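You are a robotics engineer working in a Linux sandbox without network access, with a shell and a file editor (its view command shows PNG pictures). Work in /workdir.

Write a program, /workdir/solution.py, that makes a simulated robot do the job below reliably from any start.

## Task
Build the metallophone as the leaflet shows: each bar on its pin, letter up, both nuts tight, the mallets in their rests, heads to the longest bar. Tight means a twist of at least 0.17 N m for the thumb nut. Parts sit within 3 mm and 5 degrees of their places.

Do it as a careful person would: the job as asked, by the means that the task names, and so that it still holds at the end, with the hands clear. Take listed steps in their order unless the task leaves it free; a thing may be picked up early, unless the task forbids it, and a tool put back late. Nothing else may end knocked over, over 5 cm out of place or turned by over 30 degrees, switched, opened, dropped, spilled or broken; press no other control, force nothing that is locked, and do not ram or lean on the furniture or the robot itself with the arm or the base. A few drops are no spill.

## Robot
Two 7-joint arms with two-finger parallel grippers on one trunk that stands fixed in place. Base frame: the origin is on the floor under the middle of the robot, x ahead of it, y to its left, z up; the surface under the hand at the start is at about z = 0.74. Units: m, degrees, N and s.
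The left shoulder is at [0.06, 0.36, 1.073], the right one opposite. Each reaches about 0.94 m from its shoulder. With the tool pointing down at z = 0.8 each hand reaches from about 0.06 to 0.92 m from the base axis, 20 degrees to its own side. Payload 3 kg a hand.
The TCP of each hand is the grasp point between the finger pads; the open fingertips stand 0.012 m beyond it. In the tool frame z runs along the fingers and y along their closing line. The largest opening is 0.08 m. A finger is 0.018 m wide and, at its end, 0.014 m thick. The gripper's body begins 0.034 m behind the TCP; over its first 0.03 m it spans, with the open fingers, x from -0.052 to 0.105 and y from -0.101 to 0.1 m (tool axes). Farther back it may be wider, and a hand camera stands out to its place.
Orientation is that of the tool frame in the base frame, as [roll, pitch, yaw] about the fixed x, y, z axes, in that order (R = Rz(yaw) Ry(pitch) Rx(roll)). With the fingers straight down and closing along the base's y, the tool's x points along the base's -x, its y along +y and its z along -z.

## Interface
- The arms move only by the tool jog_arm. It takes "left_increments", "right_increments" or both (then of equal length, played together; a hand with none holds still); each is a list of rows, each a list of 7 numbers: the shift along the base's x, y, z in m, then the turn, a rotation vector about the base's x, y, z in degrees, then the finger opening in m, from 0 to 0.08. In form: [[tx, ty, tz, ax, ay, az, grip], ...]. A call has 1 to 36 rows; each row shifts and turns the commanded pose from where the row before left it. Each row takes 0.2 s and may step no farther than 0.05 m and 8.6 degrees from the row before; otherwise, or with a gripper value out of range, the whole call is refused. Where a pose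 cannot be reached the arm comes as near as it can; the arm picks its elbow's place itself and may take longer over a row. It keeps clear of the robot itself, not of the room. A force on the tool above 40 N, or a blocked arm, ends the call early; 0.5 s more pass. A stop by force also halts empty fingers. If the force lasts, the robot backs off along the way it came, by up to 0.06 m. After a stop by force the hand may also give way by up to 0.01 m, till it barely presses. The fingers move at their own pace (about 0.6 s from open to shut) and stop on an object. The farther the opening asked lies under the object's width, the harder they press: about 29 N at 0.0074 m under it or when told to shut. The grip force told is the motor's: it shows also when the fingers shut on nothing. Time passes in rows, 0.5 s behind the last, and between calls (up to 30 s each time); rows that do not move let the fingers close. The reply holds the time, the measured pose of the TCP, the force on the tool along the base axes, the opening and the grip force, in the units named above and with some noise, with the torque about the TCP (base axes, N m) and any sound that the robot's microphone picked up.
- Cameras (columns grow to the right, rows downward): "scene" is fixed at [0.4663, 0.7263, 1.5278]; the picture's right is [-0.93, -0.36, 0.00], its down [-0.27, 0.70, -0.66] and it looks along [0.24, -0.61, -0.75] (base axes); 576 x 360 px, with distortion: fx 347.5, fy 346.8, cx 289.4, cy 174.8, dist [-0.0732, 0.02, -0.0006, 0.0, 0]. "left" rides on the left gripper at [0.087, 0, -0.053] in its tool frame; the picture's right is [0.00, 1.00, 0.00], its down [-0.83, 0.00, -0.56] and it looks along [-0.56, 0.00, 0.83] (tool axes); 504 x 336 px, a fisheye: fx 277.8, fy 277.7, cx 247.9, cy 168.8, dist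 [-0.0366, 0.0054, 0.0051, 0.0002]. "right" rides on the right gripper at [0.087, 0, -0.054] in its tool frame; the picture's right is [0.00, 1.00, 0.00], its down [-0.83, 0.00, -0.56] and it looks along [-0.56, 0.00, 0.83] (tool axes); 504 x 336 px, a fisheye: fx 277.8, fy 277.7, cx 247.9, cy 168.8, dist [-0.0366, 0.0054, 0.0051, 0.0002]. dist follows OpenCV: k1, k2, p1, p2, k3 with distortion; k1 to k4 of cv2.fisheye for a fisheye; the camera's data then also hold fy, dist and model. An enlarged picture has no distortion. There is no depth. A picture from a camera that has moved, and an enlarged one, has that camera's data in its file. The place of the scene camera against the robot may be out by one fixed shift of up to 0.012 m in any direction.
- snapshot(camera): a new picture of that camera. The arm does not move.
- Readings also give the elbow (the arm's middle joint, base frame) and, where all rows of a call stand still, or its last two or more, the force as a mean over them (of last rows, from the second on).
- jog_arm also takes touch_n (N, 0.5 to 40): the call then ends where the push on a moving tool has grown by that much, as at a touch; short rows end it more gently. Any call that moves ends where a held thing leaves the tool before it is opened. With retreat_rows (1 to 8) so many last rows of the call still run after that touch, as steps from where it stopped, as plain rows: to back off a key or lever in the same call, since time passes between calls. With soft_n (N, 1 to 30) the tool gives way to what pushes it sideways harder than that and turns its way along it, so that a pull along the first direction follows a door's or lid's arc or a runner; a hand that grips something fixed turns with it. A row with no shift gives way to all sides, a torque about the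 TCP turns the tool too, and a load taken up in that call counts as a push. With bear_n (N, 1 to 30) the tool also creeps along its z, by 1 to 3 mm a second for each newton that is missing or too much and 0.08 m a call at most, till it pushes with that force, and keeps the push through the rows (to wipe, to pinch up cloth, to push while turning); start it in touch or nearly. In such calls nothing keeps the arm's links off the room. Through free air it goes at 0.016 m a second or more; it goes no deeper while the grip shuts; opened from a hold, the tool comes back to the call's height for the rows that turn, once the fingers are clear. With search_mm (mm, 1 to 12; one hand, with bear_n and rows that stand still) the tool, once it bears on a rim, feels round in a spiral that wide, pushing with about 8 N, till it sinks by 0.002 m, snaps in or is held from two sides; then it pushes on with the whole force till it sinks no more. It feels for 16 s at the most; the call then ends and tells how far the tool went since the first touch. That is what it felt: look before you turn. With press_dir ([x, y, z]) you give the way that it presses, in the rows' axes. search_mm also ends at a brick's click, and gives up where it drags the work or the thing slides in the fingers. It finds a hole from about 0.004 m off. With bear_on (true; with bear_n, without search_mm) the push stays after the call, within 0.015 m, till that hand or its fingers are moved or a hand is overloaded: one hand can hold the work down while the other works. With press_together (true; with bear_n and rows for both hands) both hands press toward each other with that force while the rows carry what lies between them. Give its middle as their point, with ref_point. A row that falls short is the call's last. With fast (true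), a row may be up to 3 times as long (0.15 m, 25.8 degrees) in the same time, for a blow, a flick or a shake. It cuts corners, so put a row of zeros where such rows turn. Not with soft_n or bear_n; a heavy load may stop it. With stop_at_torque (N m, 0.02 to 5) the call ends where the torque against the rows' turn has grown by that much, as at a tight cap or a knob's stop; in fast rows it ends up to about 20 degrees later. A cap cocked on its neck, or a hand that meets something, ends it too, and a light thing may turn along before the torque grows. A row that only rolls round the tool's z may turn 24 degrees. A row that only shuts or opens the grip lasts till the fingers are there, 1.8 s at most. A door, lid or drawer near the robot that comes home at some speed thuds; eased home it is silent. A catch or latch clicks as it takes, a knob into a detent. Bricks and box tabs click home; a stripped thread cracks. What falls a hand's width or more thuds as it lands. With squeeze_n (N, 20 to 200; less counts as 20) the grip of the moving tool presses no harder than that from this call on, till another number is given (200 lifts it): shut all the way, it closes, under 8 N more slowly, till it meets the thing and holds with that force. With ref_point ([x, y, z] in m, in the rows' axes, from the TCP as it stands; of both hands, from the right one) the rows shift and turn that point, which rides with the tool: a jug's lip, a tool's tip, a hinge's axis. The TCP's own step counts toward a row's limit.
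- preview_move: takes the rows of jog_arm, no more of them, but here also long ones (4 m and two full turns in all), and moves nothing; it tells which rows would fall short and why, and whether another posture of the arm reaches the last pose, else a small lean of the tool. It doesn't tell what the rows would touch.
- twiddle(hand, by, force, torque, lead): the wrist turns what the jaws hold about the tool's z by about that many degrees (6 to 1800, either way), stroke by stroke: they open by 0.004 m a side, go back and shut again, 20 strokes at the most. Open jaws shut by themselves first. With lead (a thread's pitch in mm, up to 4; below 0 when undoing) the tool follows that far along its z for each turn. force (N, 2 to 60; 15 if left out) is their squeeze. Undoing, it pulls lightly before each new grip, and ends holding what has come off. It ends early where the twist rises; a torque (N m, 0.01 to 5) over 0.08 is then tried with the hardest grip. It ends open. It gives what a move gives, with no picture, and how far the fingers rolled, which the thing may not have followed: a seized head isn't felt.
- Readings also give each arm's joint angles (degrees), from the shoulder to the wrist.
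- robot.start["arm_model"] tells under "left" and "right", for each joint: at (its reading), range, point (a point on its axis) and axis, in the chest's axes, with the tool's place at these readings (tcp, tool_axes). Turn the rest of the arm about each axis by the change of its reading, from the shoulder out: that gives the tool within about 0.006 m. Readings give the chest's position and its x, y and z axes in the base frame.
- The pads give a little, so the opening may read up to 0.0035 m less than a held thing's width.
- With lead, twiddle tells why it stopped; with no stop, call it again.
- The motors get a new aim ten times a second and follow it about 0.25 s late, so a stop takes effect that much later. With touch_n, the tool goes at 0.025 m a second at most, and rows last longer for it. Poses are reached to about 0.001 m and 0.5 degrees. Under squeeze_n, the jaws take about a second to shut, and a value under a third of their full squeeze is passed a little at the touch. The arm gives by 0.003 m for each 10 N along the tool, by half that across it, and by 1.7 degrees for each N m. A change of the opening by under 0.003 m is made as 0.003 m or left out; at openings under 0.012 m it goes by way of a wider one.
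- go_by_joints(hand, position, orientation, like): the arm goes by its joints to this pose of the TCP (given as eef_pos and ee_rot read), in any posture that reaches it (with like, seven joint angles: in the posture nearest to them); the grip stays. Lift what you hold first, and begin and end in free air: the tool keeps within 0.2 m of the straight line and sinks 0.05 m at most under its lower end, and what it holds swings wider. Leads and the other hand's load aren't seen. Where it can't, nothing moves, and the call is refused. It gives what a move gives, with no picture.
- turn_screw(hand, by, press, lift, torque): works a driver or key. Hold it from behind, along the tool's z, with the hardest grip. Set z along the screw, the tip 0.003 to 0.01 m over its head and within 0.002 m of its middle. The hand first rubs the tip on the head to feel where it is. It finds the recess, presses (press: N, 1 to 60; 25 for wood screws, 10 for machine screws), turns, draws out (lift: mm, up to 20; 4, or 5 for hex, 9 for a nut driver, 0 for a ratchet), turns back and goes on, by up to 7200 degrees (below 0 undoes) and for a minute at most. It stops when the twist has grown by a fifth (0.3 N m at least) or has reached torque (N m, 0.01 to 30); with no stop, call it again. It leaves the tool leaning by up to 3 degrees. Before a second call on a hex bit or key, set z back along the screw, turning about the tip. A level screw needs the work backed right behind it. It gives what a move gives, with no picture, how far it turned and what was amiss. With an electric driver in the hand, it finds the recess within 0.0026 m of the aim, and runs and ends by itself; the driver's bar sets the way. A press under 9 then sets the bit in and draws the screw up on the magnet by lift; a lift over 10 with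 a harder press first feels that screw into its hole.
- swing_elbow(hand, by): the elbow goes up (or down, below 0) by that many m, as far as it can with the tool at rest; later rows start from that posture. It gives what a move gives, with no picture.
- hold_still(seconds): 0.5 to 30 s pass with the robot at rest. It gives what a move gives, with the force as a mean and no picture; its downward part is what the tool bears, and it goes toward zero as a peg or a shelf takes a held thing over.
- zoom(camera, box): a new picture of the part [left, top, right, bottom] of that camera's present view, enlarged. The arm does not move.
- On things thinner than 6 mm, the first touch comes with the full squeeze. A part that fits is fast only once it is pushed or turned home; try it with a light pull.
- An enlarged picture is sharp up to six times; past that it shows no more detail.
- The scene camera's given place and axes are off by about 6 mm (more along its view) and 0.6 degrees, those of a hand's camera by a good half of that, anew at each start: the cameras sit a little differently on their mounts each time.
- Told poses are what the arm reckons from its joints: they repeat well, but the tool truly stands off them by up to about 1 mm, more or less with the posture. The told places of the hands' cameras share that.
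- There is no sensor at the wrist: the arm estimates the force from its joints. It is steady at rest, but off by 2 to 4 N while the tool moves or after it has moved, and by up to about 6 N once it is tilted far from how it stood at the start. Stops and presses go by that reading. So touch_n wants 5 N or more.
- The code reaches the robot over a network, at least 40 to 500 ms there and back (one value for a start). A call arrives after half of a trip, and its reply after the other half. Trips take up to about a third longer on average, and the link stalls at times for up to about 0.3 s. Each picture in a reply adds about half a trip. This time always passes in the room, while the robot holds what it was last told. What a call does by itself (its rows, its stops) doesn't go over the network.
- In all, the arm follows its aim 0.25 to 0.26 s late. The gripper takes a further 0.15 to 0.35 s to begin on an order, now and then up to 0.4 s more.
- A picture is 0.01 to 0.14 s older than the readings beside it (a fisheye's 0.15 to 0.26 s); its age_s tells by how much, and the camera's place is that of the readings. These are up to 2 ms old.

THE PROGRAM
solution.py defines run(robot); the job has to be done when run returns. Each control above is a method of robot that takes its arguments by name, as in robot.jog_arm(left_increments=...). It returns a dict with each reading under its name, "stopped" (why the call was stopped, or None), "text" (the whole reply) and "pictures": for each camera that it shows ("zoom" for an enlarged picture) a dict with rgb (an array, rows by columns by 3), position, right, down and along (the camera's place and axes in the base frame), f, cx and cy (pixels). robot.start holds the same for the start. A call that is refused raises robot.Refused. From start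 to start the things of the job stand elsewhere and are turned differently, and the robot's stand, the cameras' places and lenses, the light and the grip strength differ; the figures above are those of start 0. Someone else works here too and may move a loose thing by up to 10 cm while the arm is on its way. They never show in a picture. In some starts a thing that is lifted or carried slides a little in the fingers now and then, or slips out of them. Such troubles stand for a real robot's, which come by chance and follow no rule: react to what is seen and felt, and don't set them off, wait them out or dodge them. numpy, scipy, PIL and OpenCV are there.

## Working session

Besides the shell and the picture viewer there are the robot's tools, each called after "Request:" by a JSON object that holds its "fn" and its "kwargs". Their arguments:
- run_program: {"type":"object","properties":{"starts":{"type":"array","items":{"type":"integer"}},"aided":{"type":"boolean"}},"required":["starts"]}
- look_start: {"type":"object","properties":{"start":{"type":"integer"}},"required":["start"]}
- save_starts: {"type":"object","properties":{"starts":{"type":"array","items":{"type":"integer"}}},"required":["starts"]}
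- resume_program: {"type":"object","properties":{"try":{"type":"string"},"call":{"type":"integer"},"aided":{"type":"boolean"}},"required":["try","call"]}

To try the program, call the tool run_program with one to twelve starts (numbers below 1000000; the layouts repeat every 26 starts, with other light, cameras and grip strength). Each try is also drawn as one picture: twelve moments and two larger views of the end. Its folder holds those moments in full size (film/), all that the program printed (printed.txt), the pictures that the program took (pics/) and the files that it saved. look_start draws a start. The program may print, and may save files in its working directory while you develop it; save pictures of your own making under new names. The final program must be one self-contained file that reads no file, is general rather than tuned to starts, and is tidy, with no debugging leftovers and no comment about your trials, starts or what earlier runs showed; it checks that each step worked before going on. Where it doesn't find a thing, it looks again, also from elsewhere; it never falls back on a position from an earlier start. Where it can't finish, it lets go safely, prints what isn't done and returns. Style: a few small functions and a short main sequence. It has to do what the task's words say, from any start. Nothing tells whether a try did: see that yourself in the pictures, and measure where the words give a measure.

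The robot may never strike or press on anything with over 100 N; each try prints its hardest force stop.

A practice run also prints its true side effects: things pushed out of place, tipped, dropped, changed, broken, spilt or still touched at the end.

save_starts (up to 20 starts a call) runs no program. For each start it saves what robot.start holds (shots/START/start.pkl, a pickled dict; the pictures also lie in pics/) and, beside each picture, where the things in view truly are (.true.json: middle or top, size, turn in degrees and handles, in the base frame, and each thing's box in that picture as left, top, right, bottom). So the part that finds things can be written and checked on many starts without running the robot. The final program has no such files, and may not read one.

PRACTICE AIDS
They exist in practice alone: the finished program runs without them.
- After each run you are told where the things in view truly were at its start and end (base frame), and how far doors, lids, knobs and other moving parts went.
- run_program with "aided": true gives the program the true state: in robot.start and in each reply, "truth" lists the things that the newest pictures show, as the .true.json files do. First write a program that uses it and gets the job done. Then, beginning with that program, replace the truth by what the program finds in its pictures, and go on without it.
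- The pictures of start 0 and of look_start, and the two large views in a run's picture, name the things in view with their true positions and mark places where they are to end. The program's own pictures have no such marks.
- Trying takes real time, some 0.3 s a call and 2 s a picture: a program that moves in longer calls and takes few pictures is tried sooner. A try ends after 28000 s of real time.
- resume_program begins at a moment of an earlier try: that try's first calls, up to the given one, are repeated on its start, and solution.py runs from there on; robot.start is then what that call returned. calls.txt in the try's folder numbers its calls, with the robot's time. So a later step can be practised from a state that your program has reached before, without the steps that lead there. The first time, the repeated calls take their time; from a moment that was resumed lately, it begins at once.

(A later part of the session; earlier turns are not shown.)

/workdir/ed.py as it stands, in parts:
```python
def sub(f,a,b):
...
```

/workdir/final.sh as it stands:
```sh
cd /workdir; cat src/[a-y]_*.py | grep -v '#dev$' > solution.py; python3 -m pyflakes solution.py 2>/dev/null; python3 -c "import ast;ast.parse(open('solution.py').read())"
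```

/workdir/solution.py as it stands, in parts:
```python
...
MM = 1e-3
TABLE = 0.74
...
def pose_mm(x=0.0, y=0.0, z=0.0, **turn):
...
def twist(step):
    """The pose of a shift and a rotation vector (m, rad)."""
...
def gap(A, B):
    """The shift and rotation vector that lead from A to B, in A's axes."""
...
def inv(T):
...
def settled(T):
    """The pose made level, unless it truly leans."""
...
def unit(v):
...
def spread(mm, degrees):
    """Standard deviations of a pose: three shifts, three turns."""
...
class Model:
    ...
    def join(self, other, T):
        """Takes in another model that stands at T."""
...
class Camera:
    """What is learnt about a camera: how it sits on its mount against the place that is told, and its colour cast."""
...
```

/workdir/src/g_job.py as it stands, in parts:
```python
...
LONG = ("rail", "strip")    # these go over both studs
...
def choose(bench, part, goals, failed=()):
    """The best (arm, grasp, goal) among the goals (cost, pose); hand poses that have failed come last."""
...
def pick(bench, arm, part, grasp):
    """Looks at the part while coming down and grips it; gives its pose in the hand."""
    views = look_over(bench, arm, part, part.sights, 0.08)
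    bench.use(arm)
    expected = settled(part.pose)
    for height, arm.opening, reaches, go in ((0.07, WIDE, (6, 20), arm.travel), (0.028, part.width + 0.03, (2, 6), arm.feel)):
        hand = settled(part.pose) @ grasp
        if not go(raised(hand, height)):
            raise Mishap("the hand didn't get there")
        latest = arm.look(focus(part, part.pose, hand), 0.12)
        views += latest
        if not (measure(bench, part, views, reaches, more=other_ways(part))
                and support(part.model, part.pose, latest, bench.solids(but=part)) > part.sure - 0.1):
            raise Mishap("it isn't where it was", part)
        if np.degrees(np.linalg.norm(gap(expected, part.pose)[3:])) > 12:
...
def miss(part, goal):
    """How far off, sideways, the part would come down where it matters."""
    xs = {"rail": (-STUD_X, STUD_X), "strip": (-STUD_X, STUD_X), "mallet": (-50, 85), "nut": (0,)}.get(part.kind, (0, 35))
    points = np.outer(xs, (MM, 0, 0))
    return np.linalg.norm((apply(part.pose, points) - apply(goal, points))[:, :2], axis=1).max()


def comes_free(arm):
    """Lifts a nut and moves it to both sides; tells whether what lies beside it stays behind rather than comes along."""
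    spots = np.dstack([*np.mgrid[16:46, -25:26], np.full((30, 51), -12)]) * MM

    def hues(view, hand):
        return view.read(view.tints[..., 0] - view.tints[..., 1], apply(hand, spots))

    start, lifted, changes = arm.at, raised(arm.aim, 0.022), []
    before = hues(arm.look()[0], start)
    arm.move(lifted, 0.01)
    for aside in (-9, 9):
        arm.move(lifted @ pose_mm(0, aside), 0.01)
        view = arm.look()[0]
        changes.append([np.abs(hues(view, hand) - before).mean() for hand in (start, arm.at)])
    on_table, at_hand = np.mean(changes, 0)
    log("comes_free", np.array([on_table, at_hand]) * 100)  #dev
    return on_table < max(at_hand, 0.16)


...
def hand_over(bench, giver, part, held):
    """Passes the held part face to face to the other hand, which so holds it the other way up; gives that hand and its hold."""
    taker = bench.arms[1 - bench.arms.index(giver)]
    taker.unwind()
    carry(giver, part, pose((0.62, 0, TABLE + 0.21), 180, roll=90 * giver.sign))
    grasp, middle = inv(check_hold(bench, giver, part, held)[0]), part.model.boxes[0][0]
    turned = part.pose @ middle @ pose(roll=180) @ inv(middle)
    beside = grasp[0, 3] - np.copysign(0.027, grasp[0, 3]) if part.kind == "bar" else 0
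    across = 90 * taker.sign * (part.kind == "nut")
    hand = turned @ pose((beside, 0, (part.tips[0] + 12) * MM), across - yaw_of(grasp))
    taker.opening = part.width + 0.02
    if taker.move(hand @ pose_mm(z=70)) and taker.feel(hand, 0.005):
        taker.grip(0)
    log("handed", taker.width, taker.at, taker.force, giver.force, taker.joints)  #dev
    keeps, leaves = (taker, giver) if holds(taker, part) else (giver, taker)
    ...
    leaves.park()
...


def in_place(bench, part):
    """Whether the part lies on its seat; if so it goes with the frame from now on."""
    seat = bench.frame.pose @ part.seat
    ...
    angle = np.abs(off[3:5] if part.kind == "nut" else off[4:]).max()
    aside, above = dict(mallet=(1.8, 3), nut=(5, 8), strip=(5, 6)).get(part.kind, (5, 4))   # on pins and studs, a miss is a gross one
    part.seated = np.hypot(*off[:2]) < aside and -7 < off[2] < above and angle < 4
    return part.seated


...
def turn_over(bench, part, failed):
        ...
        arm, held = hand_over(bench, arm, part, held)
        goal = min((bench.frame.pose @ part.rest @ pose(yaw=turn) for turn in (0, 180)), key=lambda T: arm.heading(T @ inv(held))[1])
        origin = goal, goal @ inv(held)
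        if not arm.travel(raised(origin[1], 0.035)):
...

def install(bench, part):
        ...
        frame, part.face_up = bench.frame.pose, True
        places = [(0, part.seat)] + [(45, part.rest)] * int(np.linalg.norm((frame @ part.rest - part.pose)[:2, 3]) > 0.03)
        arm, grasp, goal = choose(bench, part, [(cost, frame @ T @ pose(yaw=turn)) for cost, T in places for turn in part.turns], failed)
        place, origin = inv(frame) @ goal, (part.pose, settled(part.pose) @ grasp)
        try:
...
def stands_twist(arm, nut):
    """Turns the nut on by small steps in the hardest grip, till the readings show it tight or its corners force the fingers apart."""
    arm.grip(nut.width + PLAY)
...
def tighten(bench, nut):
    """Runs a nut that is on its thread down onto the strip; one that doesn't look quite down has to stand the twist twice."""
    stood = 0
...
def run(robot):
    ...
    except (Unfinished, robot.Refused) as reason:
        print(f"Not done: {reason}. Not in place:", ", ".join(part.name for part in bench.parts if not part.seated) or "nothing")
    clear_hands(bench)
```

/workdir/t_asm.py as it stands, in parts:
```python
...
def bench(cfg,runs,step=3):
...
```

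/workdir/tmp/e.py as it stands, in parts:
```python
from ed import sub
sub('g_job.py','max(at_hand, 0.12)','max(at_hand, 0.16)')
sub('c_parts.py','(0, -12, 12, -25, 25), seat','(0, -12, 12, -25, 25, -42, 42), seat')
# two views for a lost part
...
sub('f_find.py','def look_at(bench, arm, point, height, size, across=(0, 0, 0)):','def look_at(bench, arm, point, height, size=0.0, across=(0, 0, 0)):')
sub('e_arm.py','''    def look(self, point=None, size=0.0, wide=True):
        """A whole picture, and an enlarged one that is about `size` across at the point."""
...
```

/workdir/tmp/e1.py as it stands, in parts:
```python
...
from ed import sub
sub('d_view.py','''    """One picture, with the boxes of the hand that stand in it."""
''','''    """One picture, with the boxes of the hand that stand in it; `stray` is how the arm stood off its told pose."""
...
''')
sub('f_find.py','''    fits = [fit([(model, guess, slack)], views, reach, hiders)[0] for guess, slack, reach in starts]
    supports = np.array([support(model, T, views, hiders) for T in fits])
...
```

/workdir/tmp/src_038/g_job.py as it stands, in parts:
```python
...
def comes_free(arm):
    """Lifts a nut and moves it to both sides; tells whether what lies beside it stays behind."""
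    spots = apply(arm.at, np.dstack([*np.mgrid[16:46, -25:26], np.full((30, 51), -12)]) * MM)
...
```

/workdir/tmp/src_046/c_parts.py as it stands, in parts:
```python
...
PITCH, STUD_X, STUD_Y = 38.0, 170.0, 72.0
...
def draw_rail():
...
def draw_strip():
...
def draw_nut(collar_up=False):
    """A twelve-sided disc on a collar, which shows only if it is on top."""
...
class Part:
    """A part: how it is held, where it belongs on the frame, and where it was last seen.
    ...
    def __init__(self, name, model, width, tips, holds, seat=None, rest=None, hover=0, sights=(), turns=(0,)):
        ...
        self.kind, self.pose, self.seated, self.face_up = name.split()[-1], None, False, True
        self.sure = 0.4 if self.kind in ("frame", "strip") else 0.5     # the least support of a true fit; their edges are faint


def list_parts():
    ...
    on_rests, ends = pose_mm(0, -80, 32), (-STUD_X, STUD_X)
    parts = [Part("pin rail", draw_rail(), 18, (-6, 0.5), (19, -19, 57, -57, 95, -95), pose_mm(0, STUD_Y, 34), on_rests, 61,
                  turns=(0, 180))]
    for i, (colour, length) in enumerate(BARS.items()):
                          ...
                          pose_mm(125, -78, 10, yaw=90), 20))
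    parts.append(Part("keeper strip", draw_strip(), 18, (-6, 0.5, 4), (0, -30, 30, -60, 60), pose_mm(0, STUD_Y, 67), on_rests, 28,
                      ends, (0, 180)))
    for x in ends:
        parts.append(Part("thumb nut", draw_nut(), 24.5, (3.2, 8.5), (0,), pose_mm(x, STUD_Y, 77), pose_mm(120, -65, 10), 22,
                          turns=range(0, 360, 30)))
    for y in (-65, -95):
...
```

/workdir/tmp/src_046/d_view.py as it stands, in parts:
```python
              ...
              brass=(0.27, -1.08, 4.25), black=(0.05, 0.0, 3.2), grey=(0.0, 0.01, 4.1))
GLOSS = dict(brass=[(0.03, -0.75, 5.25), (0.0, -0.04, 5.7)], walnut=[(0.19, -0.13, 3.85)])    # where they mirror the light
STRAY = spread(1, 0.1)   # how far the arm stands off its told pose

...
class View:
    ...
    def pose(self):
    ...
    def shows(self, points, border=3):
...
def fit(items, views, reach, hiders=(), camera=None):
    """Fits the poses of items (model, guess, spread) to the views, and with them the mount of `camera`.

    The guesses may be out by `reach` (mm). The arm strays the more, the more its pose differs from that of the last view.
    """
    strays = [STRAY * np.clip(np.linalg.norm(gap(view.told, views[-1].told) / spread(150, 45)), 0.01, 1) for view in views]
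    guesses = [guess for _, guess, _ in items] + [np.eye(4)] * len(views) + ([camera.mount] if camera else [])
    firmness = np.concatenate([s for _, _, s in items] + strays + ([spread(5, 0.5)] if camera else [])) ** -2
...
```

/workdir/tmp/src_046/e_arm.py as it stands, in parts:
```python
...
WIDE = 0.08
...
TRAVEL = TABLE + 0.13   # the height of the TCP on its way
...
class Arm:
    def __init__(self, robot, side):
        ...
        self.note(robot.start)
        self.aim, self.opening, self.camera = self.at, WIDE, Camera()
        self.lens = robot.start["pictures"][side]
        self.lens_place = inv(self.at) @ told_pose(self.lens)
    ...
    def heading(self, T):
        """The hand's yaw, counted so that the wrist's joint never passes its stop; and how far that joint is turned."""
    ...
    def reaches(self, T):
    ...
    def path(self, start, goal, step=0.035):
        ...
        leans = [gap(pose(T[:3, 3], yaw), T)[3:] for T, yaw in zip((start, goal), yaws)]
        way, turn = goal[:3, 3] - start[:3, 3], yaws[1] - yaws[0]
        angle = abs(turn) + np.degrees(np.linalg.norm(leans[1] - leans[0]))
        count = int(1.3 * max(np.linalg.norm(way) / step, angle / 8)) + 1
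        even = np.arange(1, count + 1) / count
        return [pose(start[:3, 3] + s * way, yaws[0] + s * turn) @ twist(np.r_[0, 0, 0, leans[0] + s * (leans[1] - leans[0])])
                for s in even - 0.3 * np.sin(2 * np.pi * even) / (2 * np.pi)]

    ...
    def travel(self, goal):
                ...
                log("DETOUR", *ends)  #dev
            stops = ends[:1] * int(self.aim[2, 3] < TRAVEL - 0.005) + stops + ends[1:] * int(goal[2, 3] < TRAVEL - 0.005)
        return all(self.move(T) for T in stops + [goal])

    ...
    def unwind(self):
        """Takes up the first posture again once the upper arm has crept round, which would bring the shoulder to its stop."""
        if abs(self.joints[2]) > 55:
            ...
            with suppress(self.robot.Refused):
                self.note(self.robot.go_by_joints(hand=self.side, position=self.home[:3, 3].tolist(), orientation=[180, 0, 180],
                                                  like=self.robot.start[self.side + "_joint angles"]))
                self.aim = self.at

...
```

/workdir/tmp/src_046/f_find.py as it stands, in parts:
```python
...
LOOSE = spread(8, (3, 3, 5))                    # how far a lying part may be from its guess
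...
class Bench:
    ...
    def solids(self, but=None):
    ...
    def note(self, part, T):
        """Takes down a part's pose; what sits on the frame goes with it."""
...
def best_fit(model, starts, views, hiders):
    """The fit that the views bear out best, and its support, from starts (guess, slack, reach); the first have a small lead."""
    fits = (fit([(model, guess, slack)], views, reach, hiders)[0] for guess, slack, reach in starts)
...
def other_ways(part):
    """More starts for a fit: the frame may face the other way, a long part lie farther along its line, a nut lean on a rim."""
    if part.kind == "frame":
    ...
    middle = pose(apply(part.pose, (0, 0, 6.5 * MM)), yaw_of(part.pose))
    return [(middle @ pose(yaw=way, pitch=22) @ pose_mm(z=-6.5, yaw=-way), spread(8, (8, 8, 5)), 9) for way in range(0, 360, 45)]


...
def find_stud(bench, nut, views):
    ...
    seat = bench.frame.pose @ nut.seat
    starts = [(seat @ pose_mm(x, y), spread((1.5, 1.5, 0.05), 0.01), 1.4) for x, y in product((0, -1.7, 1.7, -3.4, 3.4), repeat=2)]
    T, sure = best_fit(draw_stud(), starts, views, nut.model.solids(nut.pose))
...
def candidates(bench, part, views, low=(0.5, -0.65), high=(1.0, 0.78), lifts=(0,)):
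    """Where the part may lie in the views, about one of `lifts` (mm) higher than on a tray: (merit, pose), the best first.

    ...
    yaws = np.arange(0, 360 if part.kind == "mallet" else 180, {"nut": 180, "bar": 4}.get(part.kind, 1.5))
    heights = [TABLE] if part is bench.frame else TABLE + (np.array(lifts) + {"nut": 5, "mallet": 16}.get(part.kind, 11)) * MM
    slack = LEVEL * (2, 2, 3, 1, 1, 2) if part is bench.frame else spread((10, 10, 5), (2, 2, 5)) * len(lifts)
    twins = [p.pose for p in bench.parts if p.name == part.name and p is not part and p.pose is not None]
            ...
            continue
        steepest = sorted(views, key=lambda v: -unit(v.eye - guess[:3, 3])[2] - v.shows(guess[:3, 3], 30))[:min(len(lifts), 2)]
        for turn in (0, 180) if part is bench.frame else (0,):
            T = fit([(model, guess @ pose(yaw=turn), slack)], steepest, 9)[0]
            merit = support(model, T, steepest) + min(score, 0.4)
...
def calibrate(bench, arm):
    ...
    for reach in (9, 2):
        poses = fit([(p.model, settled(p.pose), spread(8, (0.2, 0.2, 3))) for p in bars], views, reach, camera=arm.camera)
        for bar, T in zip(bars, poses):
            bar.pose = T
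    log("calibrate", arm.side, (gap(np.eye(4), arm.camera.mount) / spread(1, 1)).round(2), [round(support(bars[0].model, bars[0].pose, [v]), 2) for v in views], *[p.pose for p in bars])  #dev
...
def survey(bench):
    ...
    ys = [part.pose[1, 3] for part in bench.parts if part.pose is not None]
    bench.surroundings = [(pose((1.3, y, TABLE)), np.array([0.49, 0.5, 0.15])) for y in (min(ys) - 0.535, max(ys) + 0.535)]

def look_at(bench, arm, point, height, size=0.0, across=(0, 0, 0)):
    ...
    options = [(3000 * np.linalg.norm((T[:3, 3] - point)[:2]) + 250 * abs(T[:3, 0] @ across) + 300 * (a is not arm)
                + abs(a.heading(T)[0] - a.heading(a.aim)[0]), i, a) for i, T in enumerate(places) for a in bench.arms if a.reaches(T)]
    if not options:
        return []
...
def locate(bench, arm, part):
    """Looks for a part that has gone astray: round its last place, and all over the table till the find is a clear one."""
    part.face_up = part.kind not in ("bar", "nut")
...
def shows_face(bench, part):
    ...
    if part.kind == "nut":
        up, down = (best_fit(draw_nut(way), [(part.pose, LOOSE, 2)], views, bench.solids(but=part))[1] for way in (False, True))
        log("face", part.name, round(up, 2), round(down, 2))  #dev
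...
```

```bash
cd /workdir && python3 - <<'E'
from ed import sub
# c_parts
sub('c_parts.py','''        self.sure = 0.4 if self.kind in ("frame", "strip") else 0.5     # the least support of a true fit; their edges are faint
''','''        self.sure = 0.4 if self.kind in ("frame", "strip") else 0.5     # the least support of a true fit
''')
sub('c_parts.py','''    parts = [Part("pin rail", draw_rail(), 18, (-6, 0.5), (19, -19, 57, -57, 95, -95), pose_mm(0, STUD_Y, 34), on_rests, 61,
                  turns=(0, 180))]''','''    parts = [Part("pin rail", draw_rail(), 18, (-6, 0.5), (19, -19, 57, -57, 95, -95), pose_mm(0, STUD_Y, 34),
                  on_rests, 61, turns=(0, 180))]''')
sub('c_parts.py','''    parts.append(Part("keeper strip", draw_strip(), 18, (-6, 0.5, 4), (0, -30, 30, -60, 60), pose_mm(0, STUD_Y, 67), on_rests, 28,
                      ends, (0, 180)))''','''    parts.append(Part("keeper strip", draw_strip(), 18, (-6, 0.5, 4), (0, -30, 30, -60, 60), pose_mm(0, STUD_Y, 67),
                      on_rests, 28, ends, (0, 180)))''')
sub('c_parts.py','''        parts.append(Part("thumb nut", draw_nut(), 24.5, (3.2, 8.5), (0,), pose_mm(x, STUD_Y, 77), pose_mm(120, -65, 10), 22,
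                          turns=range(0, 360, 30)))''','''        parts.append(Part("thumb nut", draw_nut(), 24.5, (3.2, 8.5), (0,), pose_mm(x, STUD_Y, 77),
                          pose_mm(120, -65, 10), 22, turns=range(0, 360, 30)))''')
# d_view
sub('d_view.py','''GLOSS = dict(brass=[(0.03, -0.75, 5.25), (0.0, -0.04, 5.7)], walnut=[(0.19, -0.13, 3.85)])    # where they mirror the light
''','''GLOSS = dict(brass=[(0.03, -0.75, 5.25), (0.0, -0.04, 5.7)], walnut=[(0.19, -0.13, 3.85)])    # mirroring the light
''')
sub('d_view.py','''    The guesses may be out by `reach` (mm). The arm strays the more, the more its pose differs from that of the last view.
    """
    strays = [STRAY * np.clip(np.linalg.norm(gap(view.told, views[-1].told) / spread(150, 45)), 0.01, 1) for view in views]
''','''    The guesses may be out by `reach` (mm). The arm strays the more, the farther it is from its pose in the last view.
    """
    away = [np.linalg.norm(gap(view.told, views[-1].told) / spread(150, 45)) for view in views]
    strays = [STRAY * share for share in np.clip(away, 0.01, 1)]
''')
# e_arm
sub('e_arm.py','''        return [pose(start[:3, 3] + s * way, yaws[0] + s * turn) @ twist(np.r_[0, 0, 0, leans[0] + s * (leans[1] - leans[0])])
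                for s in even - 0.3 * np.sin(2 * np.pi * even) / (2 * np.pi)]''','''        return [pose(start[:3, 3] + s * way, yaws[0] + s * turn) @ twist(np.r_[0, 0, 0, leans[0] + s * tip])
                for s in even - 0.3 * np.sin(2 * np.pi * even) / (2 * np.pi)]''')
sub('e_arm.py','''        way, turn = goal[:3, 3] - start[:3, 3], yaws[1] - yaws[0]
        angle = abs(turn) + np.degrees(np.linalg.norm(leans[1] - leans[0]))''','''        way, turn, tip = goal[:3, 3] - start[:3, 3], yaws[1] - yaws[0], leans[1] - leans[0]
        angle = abs(turn) + np.degrees(np.linalg.norm(tip))''')
sub('e_arm.py','''            stops = ends[:1] * int(self.aim[2, 3] < TRAVEL - 0.005) + stops + ends[1:] * int(goal[2, 3] < TRAVEL - 0.005)
''','''            rises, sinks = (int(T[2, 3] < TRAVEL - 0.005) for T in (self.aim, goal))
            stops = ends[:1] * rises + stops + ends[1:] * sinks
''')
sub('e_arm.py','''"""Takes up the first posture again once the upper arm has crept round, which would bring the shoulder to its stop."""''','''"""Takes up the first posture again before the upper arm creeps round so far that the shoulder meets its stop."""''')
sub('e_arm.py','''                self.note(self.robot.go_by_joints(hand=self.side, position=self.home[:3, 3].tolist(), orientation=[180, 0, 180],
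                                                  like=self.robot.start[self.side + "_joint angles"]))
''','''                place, posture = self.home[:3, 3].tolist(), self.robot.start[self.side + "_joint angles"]
                self.note(self.robot.go_by_joints(hand=self.side, position=place, orientation=[180, 0, 180], like=posture))
''')
# f_find
sub('f_find.py','''"""The fit that the views bear out best, and its support, from starts (guess, slack, reach); the first have a small lead."""''','''"""The best supported fit from starts (guess, slack, reach), and its support; the first have a small lead."""''')
sub('f_find.py','''"""More starts for a fit: the frame may face the other way, a long part lie farther along its line, a nut lean on a rim."""''','''"""More starts for a fit: the frame may face the other way, a long part lie farther along, a nut lean on a rim."""''')
sub('f_find.py','''    return [(middle @ pose(yaw=way, pitch=22) @ pose_mm(z=-6.5, yaw=-way), spread(8, (8, 8, 5)), 9) for way in range(0, 360, 45)]''','''    return [(middle @ pose(yaw=way, pitch=22) @ pose_mm(z=-6.5, yaw=-way), spread(8, (8, 8, 5)), 9)
            for way in range(0, 360, 45)]''')
sub('f_find.py','''    starts = [(seat @ pose_mm(x, y), spread((1.5, 1.5, 0.05), 0.01), 1.4) for x, y in product((0, -1.7, 1.7, -3.4, 3.4), repeat=2)]''','''    shifts = product((0, -1.7, 1.7, -3.4, 3.4), repeat=2)
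    starts = [(seat @ pose_mm(x, y), spread((1.5, 1.5, 0.05), 0.01), 1.4) for x, y in shifts]''')
sub('f_find.py','''"""Where the part may lie in the views, about one of `lifts` (mm) higher than on a tray: (merit, pose), the best first.''','''"""Where the part may lie, about one of `lifts` (mm) higher than on a tray: (merit, pose), the best first.''')
sub('f_find.py','''    heights = [TABLE] if part is bench.frame else TABLE + (np.array(lifts) + {"nut": 5, "mallet": 16}.get(part.kind, 11)) * MM
''','''    on_tray = {"nut": 5, "mallet": 16}.get(part.kind, 11)
    heights = [TABLE] if part is bench.frame else TABLE + (np.array(lifts) + on_tray) * MM
''')
sub('f_find.py','''        steepest = sorted(views, key=lambda v: -unit(v.eye - guess[:3, 3])[2] - v.shows(guess[:3, 3], 30))[:min(len(lifts), 2)]
''','''        steepest = sorted(views, key=lambda v: -unit(v.eye - guess[:3, 3])[2] - v.shows(guess[:3, 3], 30))
        del steepest[min(len(lifts), 2):]
''')
sub('f_find.py','''        poses = fit([(p.model, settled(p.pose), spread(8, (0.2, 0.2, 3))) for p in bars], views, reach, camera=arm.camera)
        for bar, T in zip(bars, poses):
''','''        items = [(bar.model, settled(bar.pose), spread(8, (0.2, 0.2, 3))) for bar in bars]
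        for bar, T in zip(bars, fit(items, views, reach, camera=arm.camera)):
''')
sub('f_find.py','''    bench.surroundings = [(pose((1.3, y, TABLE)), np.array([0.49, 0.5, 0.15])) for y in (min(ys) - 0.535, max(ys) + 0.535)]''','''    beside = min(ys) - 0.535, max(ys) + 0.535
    bench.surroundings = [(pose((1.3, y, TABLE)), np.array([0.49, 0.5, 0.15])) for y in beside]''')
sub('f_find.py','''                + abs(a.heading(T)[0] - a.heading(a.aim)[0]), i, a) for i, T in enumerate(places) for a in bench.arms if a.reaches(T)]''','''                + abs(a.heading(T)[0] - a.heading(a.aim)[0]), i, a)
               for i, T in enumerate(places) for a in bench.arms if a.reaches(T)]''')
sub('f_find.py','''"""Looks for a part that has gone astray: round its last place, and all over the table till the find is a clear one."""''','''"""Looks for a part that has gone astray: round its last place, then all over the table till the find is clear."""''')
sub('f_find.py','''        up, down = (best_fit(draw_nut(way), [(part.pose, LOOSE, 2)], views, bench.solids(but=part))[1] for way in (False, True))''','''        starts, hiders = [(part.pose, LOOSE, 2)], bench.solids(but=part)
        up, down = (best_fit(draw_nut(collar_up), starts, views, hiders)[1] for collar_up in (False, True))''')
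# g_job
sub('g_job.py','''    for height, arm.opening, reaches, go in ((0.07, WIDE, (6, 20), arm.travel), (0.028, part.width + 0.03, (2, 6), arm.feel)):
''','''    stages = (0.07, WIDE, (6, 20), arm.travel), (0.028, part.width + 0.03, (2, 6), arm.feel)
    for height, arm.opening, reaches, go in stages:
''')
sub('g_job.py','''    xs = {"rail": (-STUD_X, STUD_X), "strip": (-STUD_X, STUD_X), "mallet": (-50, 85), "nut": (0,)}.get(part.kind, (0, 35))
''','''    xs = (-STUD_X, STUD_X) if part.kind in LONG else dict(mallet=(-50, 85), nut=(0,), bar=(0, 35))[part.kind]
''')
sub('g_job.py','''"""Lifts a nut and moves it to both sides; tells whether what lies beside it stays behind rather than comes along."""''','''"""Lifts a nut and moves it to both sides; tells whether what lies beside it stays behind."""''')
sub('g_job.py','''"""Passes the held part face to face to the other hand, which so holds it the other way up; gives that hand and its hold."""''','''"""Passes the part face to face to the other hand, which so holds it the other way up; gives hand and hold."""''')
sub('g_job.py','''    aside, above = dict(mallet=(1.8, 3), nut=(5, 8), strip=(5, 6)).get(part.kind, (5, 4))   # on pins and studs, a miss is a gross one
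''','''    aside, above = dict(mallet=(1.8, 3), nut=(5, 8), strip=(5, 6)).get(part.kind, (5, 4))
''')
sub('g_job.py','''    """Whether the part lies on its seat; if so it goes with the frame from now on."""''','''    """Whether the part lies on its seat (on a pin or stud, any miss is a gross one); if so it goes with the frame."""''')
sub('g_job.py','''        goal = min((bench.frame.pose @ part.rest @ pose(yaw=turn) for turn in (0, 180)), key=lambda T: arm.heading(T @ inv(held))[1])
''','''        goals = [bench.frame.pose @ part.rest @ pose(yaw=turn) for turn in (0, 180)]
        goal = min(goals, key=lambda T: arm.heading(T @ inv(held))[1])
''')
sub('g_job.py','''        places = [(0, part.seat)] + [(45, part.rest)] * int(np.linalg.norm((frame @ part.rest - part.pose)[:2, 3]) > 0.03)
        arm, grasp, goal = choose(bench, part, [(cost, frame @ T @ pose(yaw=turn)) for cost, T in places for turn in part.turns], failed)
''','''        on_rest = np.linalg.norm((frame @ part.rest - part.pose)[:2, 3]) <= 0.03
        places = [(0, part.seat)] if on_rest else [(0, part.seat), (45, part.rest)]
        goals = [(cost, frame @ T @ pose(yaw=turn)) for cost, T in places for turn in part.turns]
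        arm, grasp, goal = choose(bench, part, goals, failed)
''')
sub('g_job.py','''"""Turns the nut on by small steps in the hardest grip, till the readings show it tight or its corners force the fingers apart."""''','''"""Turns the nut on in the hardest grip, till the twist shows it tight or its corners force the fingers apart."""''')
sub('g_job.py','''"""Runs a nut that is on its thread down onto the strip; one that doesn't look quite down has to stand the twist twice."""''','''"""Runs a nut down onto the strip; one that doesn't look quite down has to stand the twist twice."""''')
sub('g_job.py','''        print(f"Not done: {reason}. Not in place:", ", ".join(part.name for part in bench.parts if not part.seated) or "nothing")''','''        loose = ", ".join(part.name for part in bench.parts if not part.seated)
        print(f"Not done: {reason}. Not in place: {loose or 'nothing'}.")''')
E
sh final.sh; awk 'length>120{print FNR": "$0}' solution.py; sed -n 1,60p dev.py
```

```text
651:         """Takes up the first posture again before the upper arm creeps round so far that the shoulder meets its stop."""
656:                 self.note(self.robot.go_by_joints(hand=self.side, position=place, orientation=[180, 0, 180], like=posture))
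import glob,os,json,pickle,sys
exec(''.join(open(f).read() for f in sorted(glob.glob('/workdir/src/[a-z]_*.py'))))
from truth import truth
from mont import mont
def true_pose(t):
    n=t['name']; c=np.array(t['centre'],float); y=t['yaw']
    if 'bar' in n: return n.split()[0],pose(c-[0,0,.003],y+90)
    if 'frame' in n: return 'frame',pose(c-[0,0,.0445],y)
    if 'rail' in n: return 'rail',pose(c-[0,0,.0165],y)
    if 'strip' in n: return 'strip',pose(c-[0,0,.005],y)
    if 'nut' in n: return 'nut',pose(c-[0,0,.0065],0)
    if 'mallet' in n: return 'mallet',pose(c,y+180)
    return 'tray',pose(c,y)
MODELS=dict(frame=draw_frame(),rail=draw_rail(),strip=draw_strip(),nut=draw_nut(),mallet=draw_mallet(),**{c:draw_bar(c) for c in BARS})
def load_pic(path):
    d=json.load(open(path[:-4]+'.json')); d['rgb']=cv2.imread(path)[...,::-1].copy()
    return d
def overview_of(run,first=0):
    cams=dict(left=Camera(),right=Camera()); V=[]
    for f in [f for f in sorted(glob.glob(run+'/pics/*_left.png')+glob.glob(run+'/pics/*_right.png')) if '000_' not in f][first:first+5]:
        p=load_pic(f); side='left' if 'left' in f else 'right'
        hand=told_pose(p)@inv(pose((.087,0,.053))@np.r_[np.c_[np.array([[0,-1,0],[-.83,0,.56],[-.56,0,-.83]]).T,[0,0,0]],[[0,0,0,1]]])
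        V.append(View(p,cams[side],hand_boxes(hand,.08)[:5]))
    for c in cams.values(): c.balance([v for v in V if v.camera is c])
    return V
```

```bash
cd /workdir && python3 - <<'E'
from ed import sub
sub('e_arm.py','''"""Takes up the first posture again before the upper arm creeps round so far that the shoulder meets its stop."""''','''"""Takes up the first posture again before the upper arm has crept round to the shoulder's stop."""''')
sub('e_arm.py','''                place, posture = self.home[:3, 3].tolist(), self.robot.start[self.side + "_joint angles"]
                self.note(self.robot.go_by_joints(hand=self.side, position=place, orientation=[180, 0, 180], like=posture))
''','''                self.note(self.robot.go_by_joints(hand=self.side, position=self.home[:3, 3].tolist(),
                                                  orientation=[180, 0, 180], like=self.first_posture))
''')
sub('e_arm.py','''        self.aim, self.opening, self.camera = self.at, WIDE, Camera()
''','''        self.aim, self.opening, self.first_posture, self.camera = self.at, WIDE, self.joints, Camera()
''')
E
sh final.sh; awk 'length>120{print FNR": "$0}' solution.py; ls runs/045_start44 | grep -v -E '^(fit|ck)'; cat runs/045_start44/printed.txt; df -h /workdir | tail -1; du -sh runs
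```

```text
calls.txt
film
film.png
log.txt
pics
printed.txt
solution.py
The metallophone is built.
/dev/vda        252G   23G   59G  28% /
21G	runs
```

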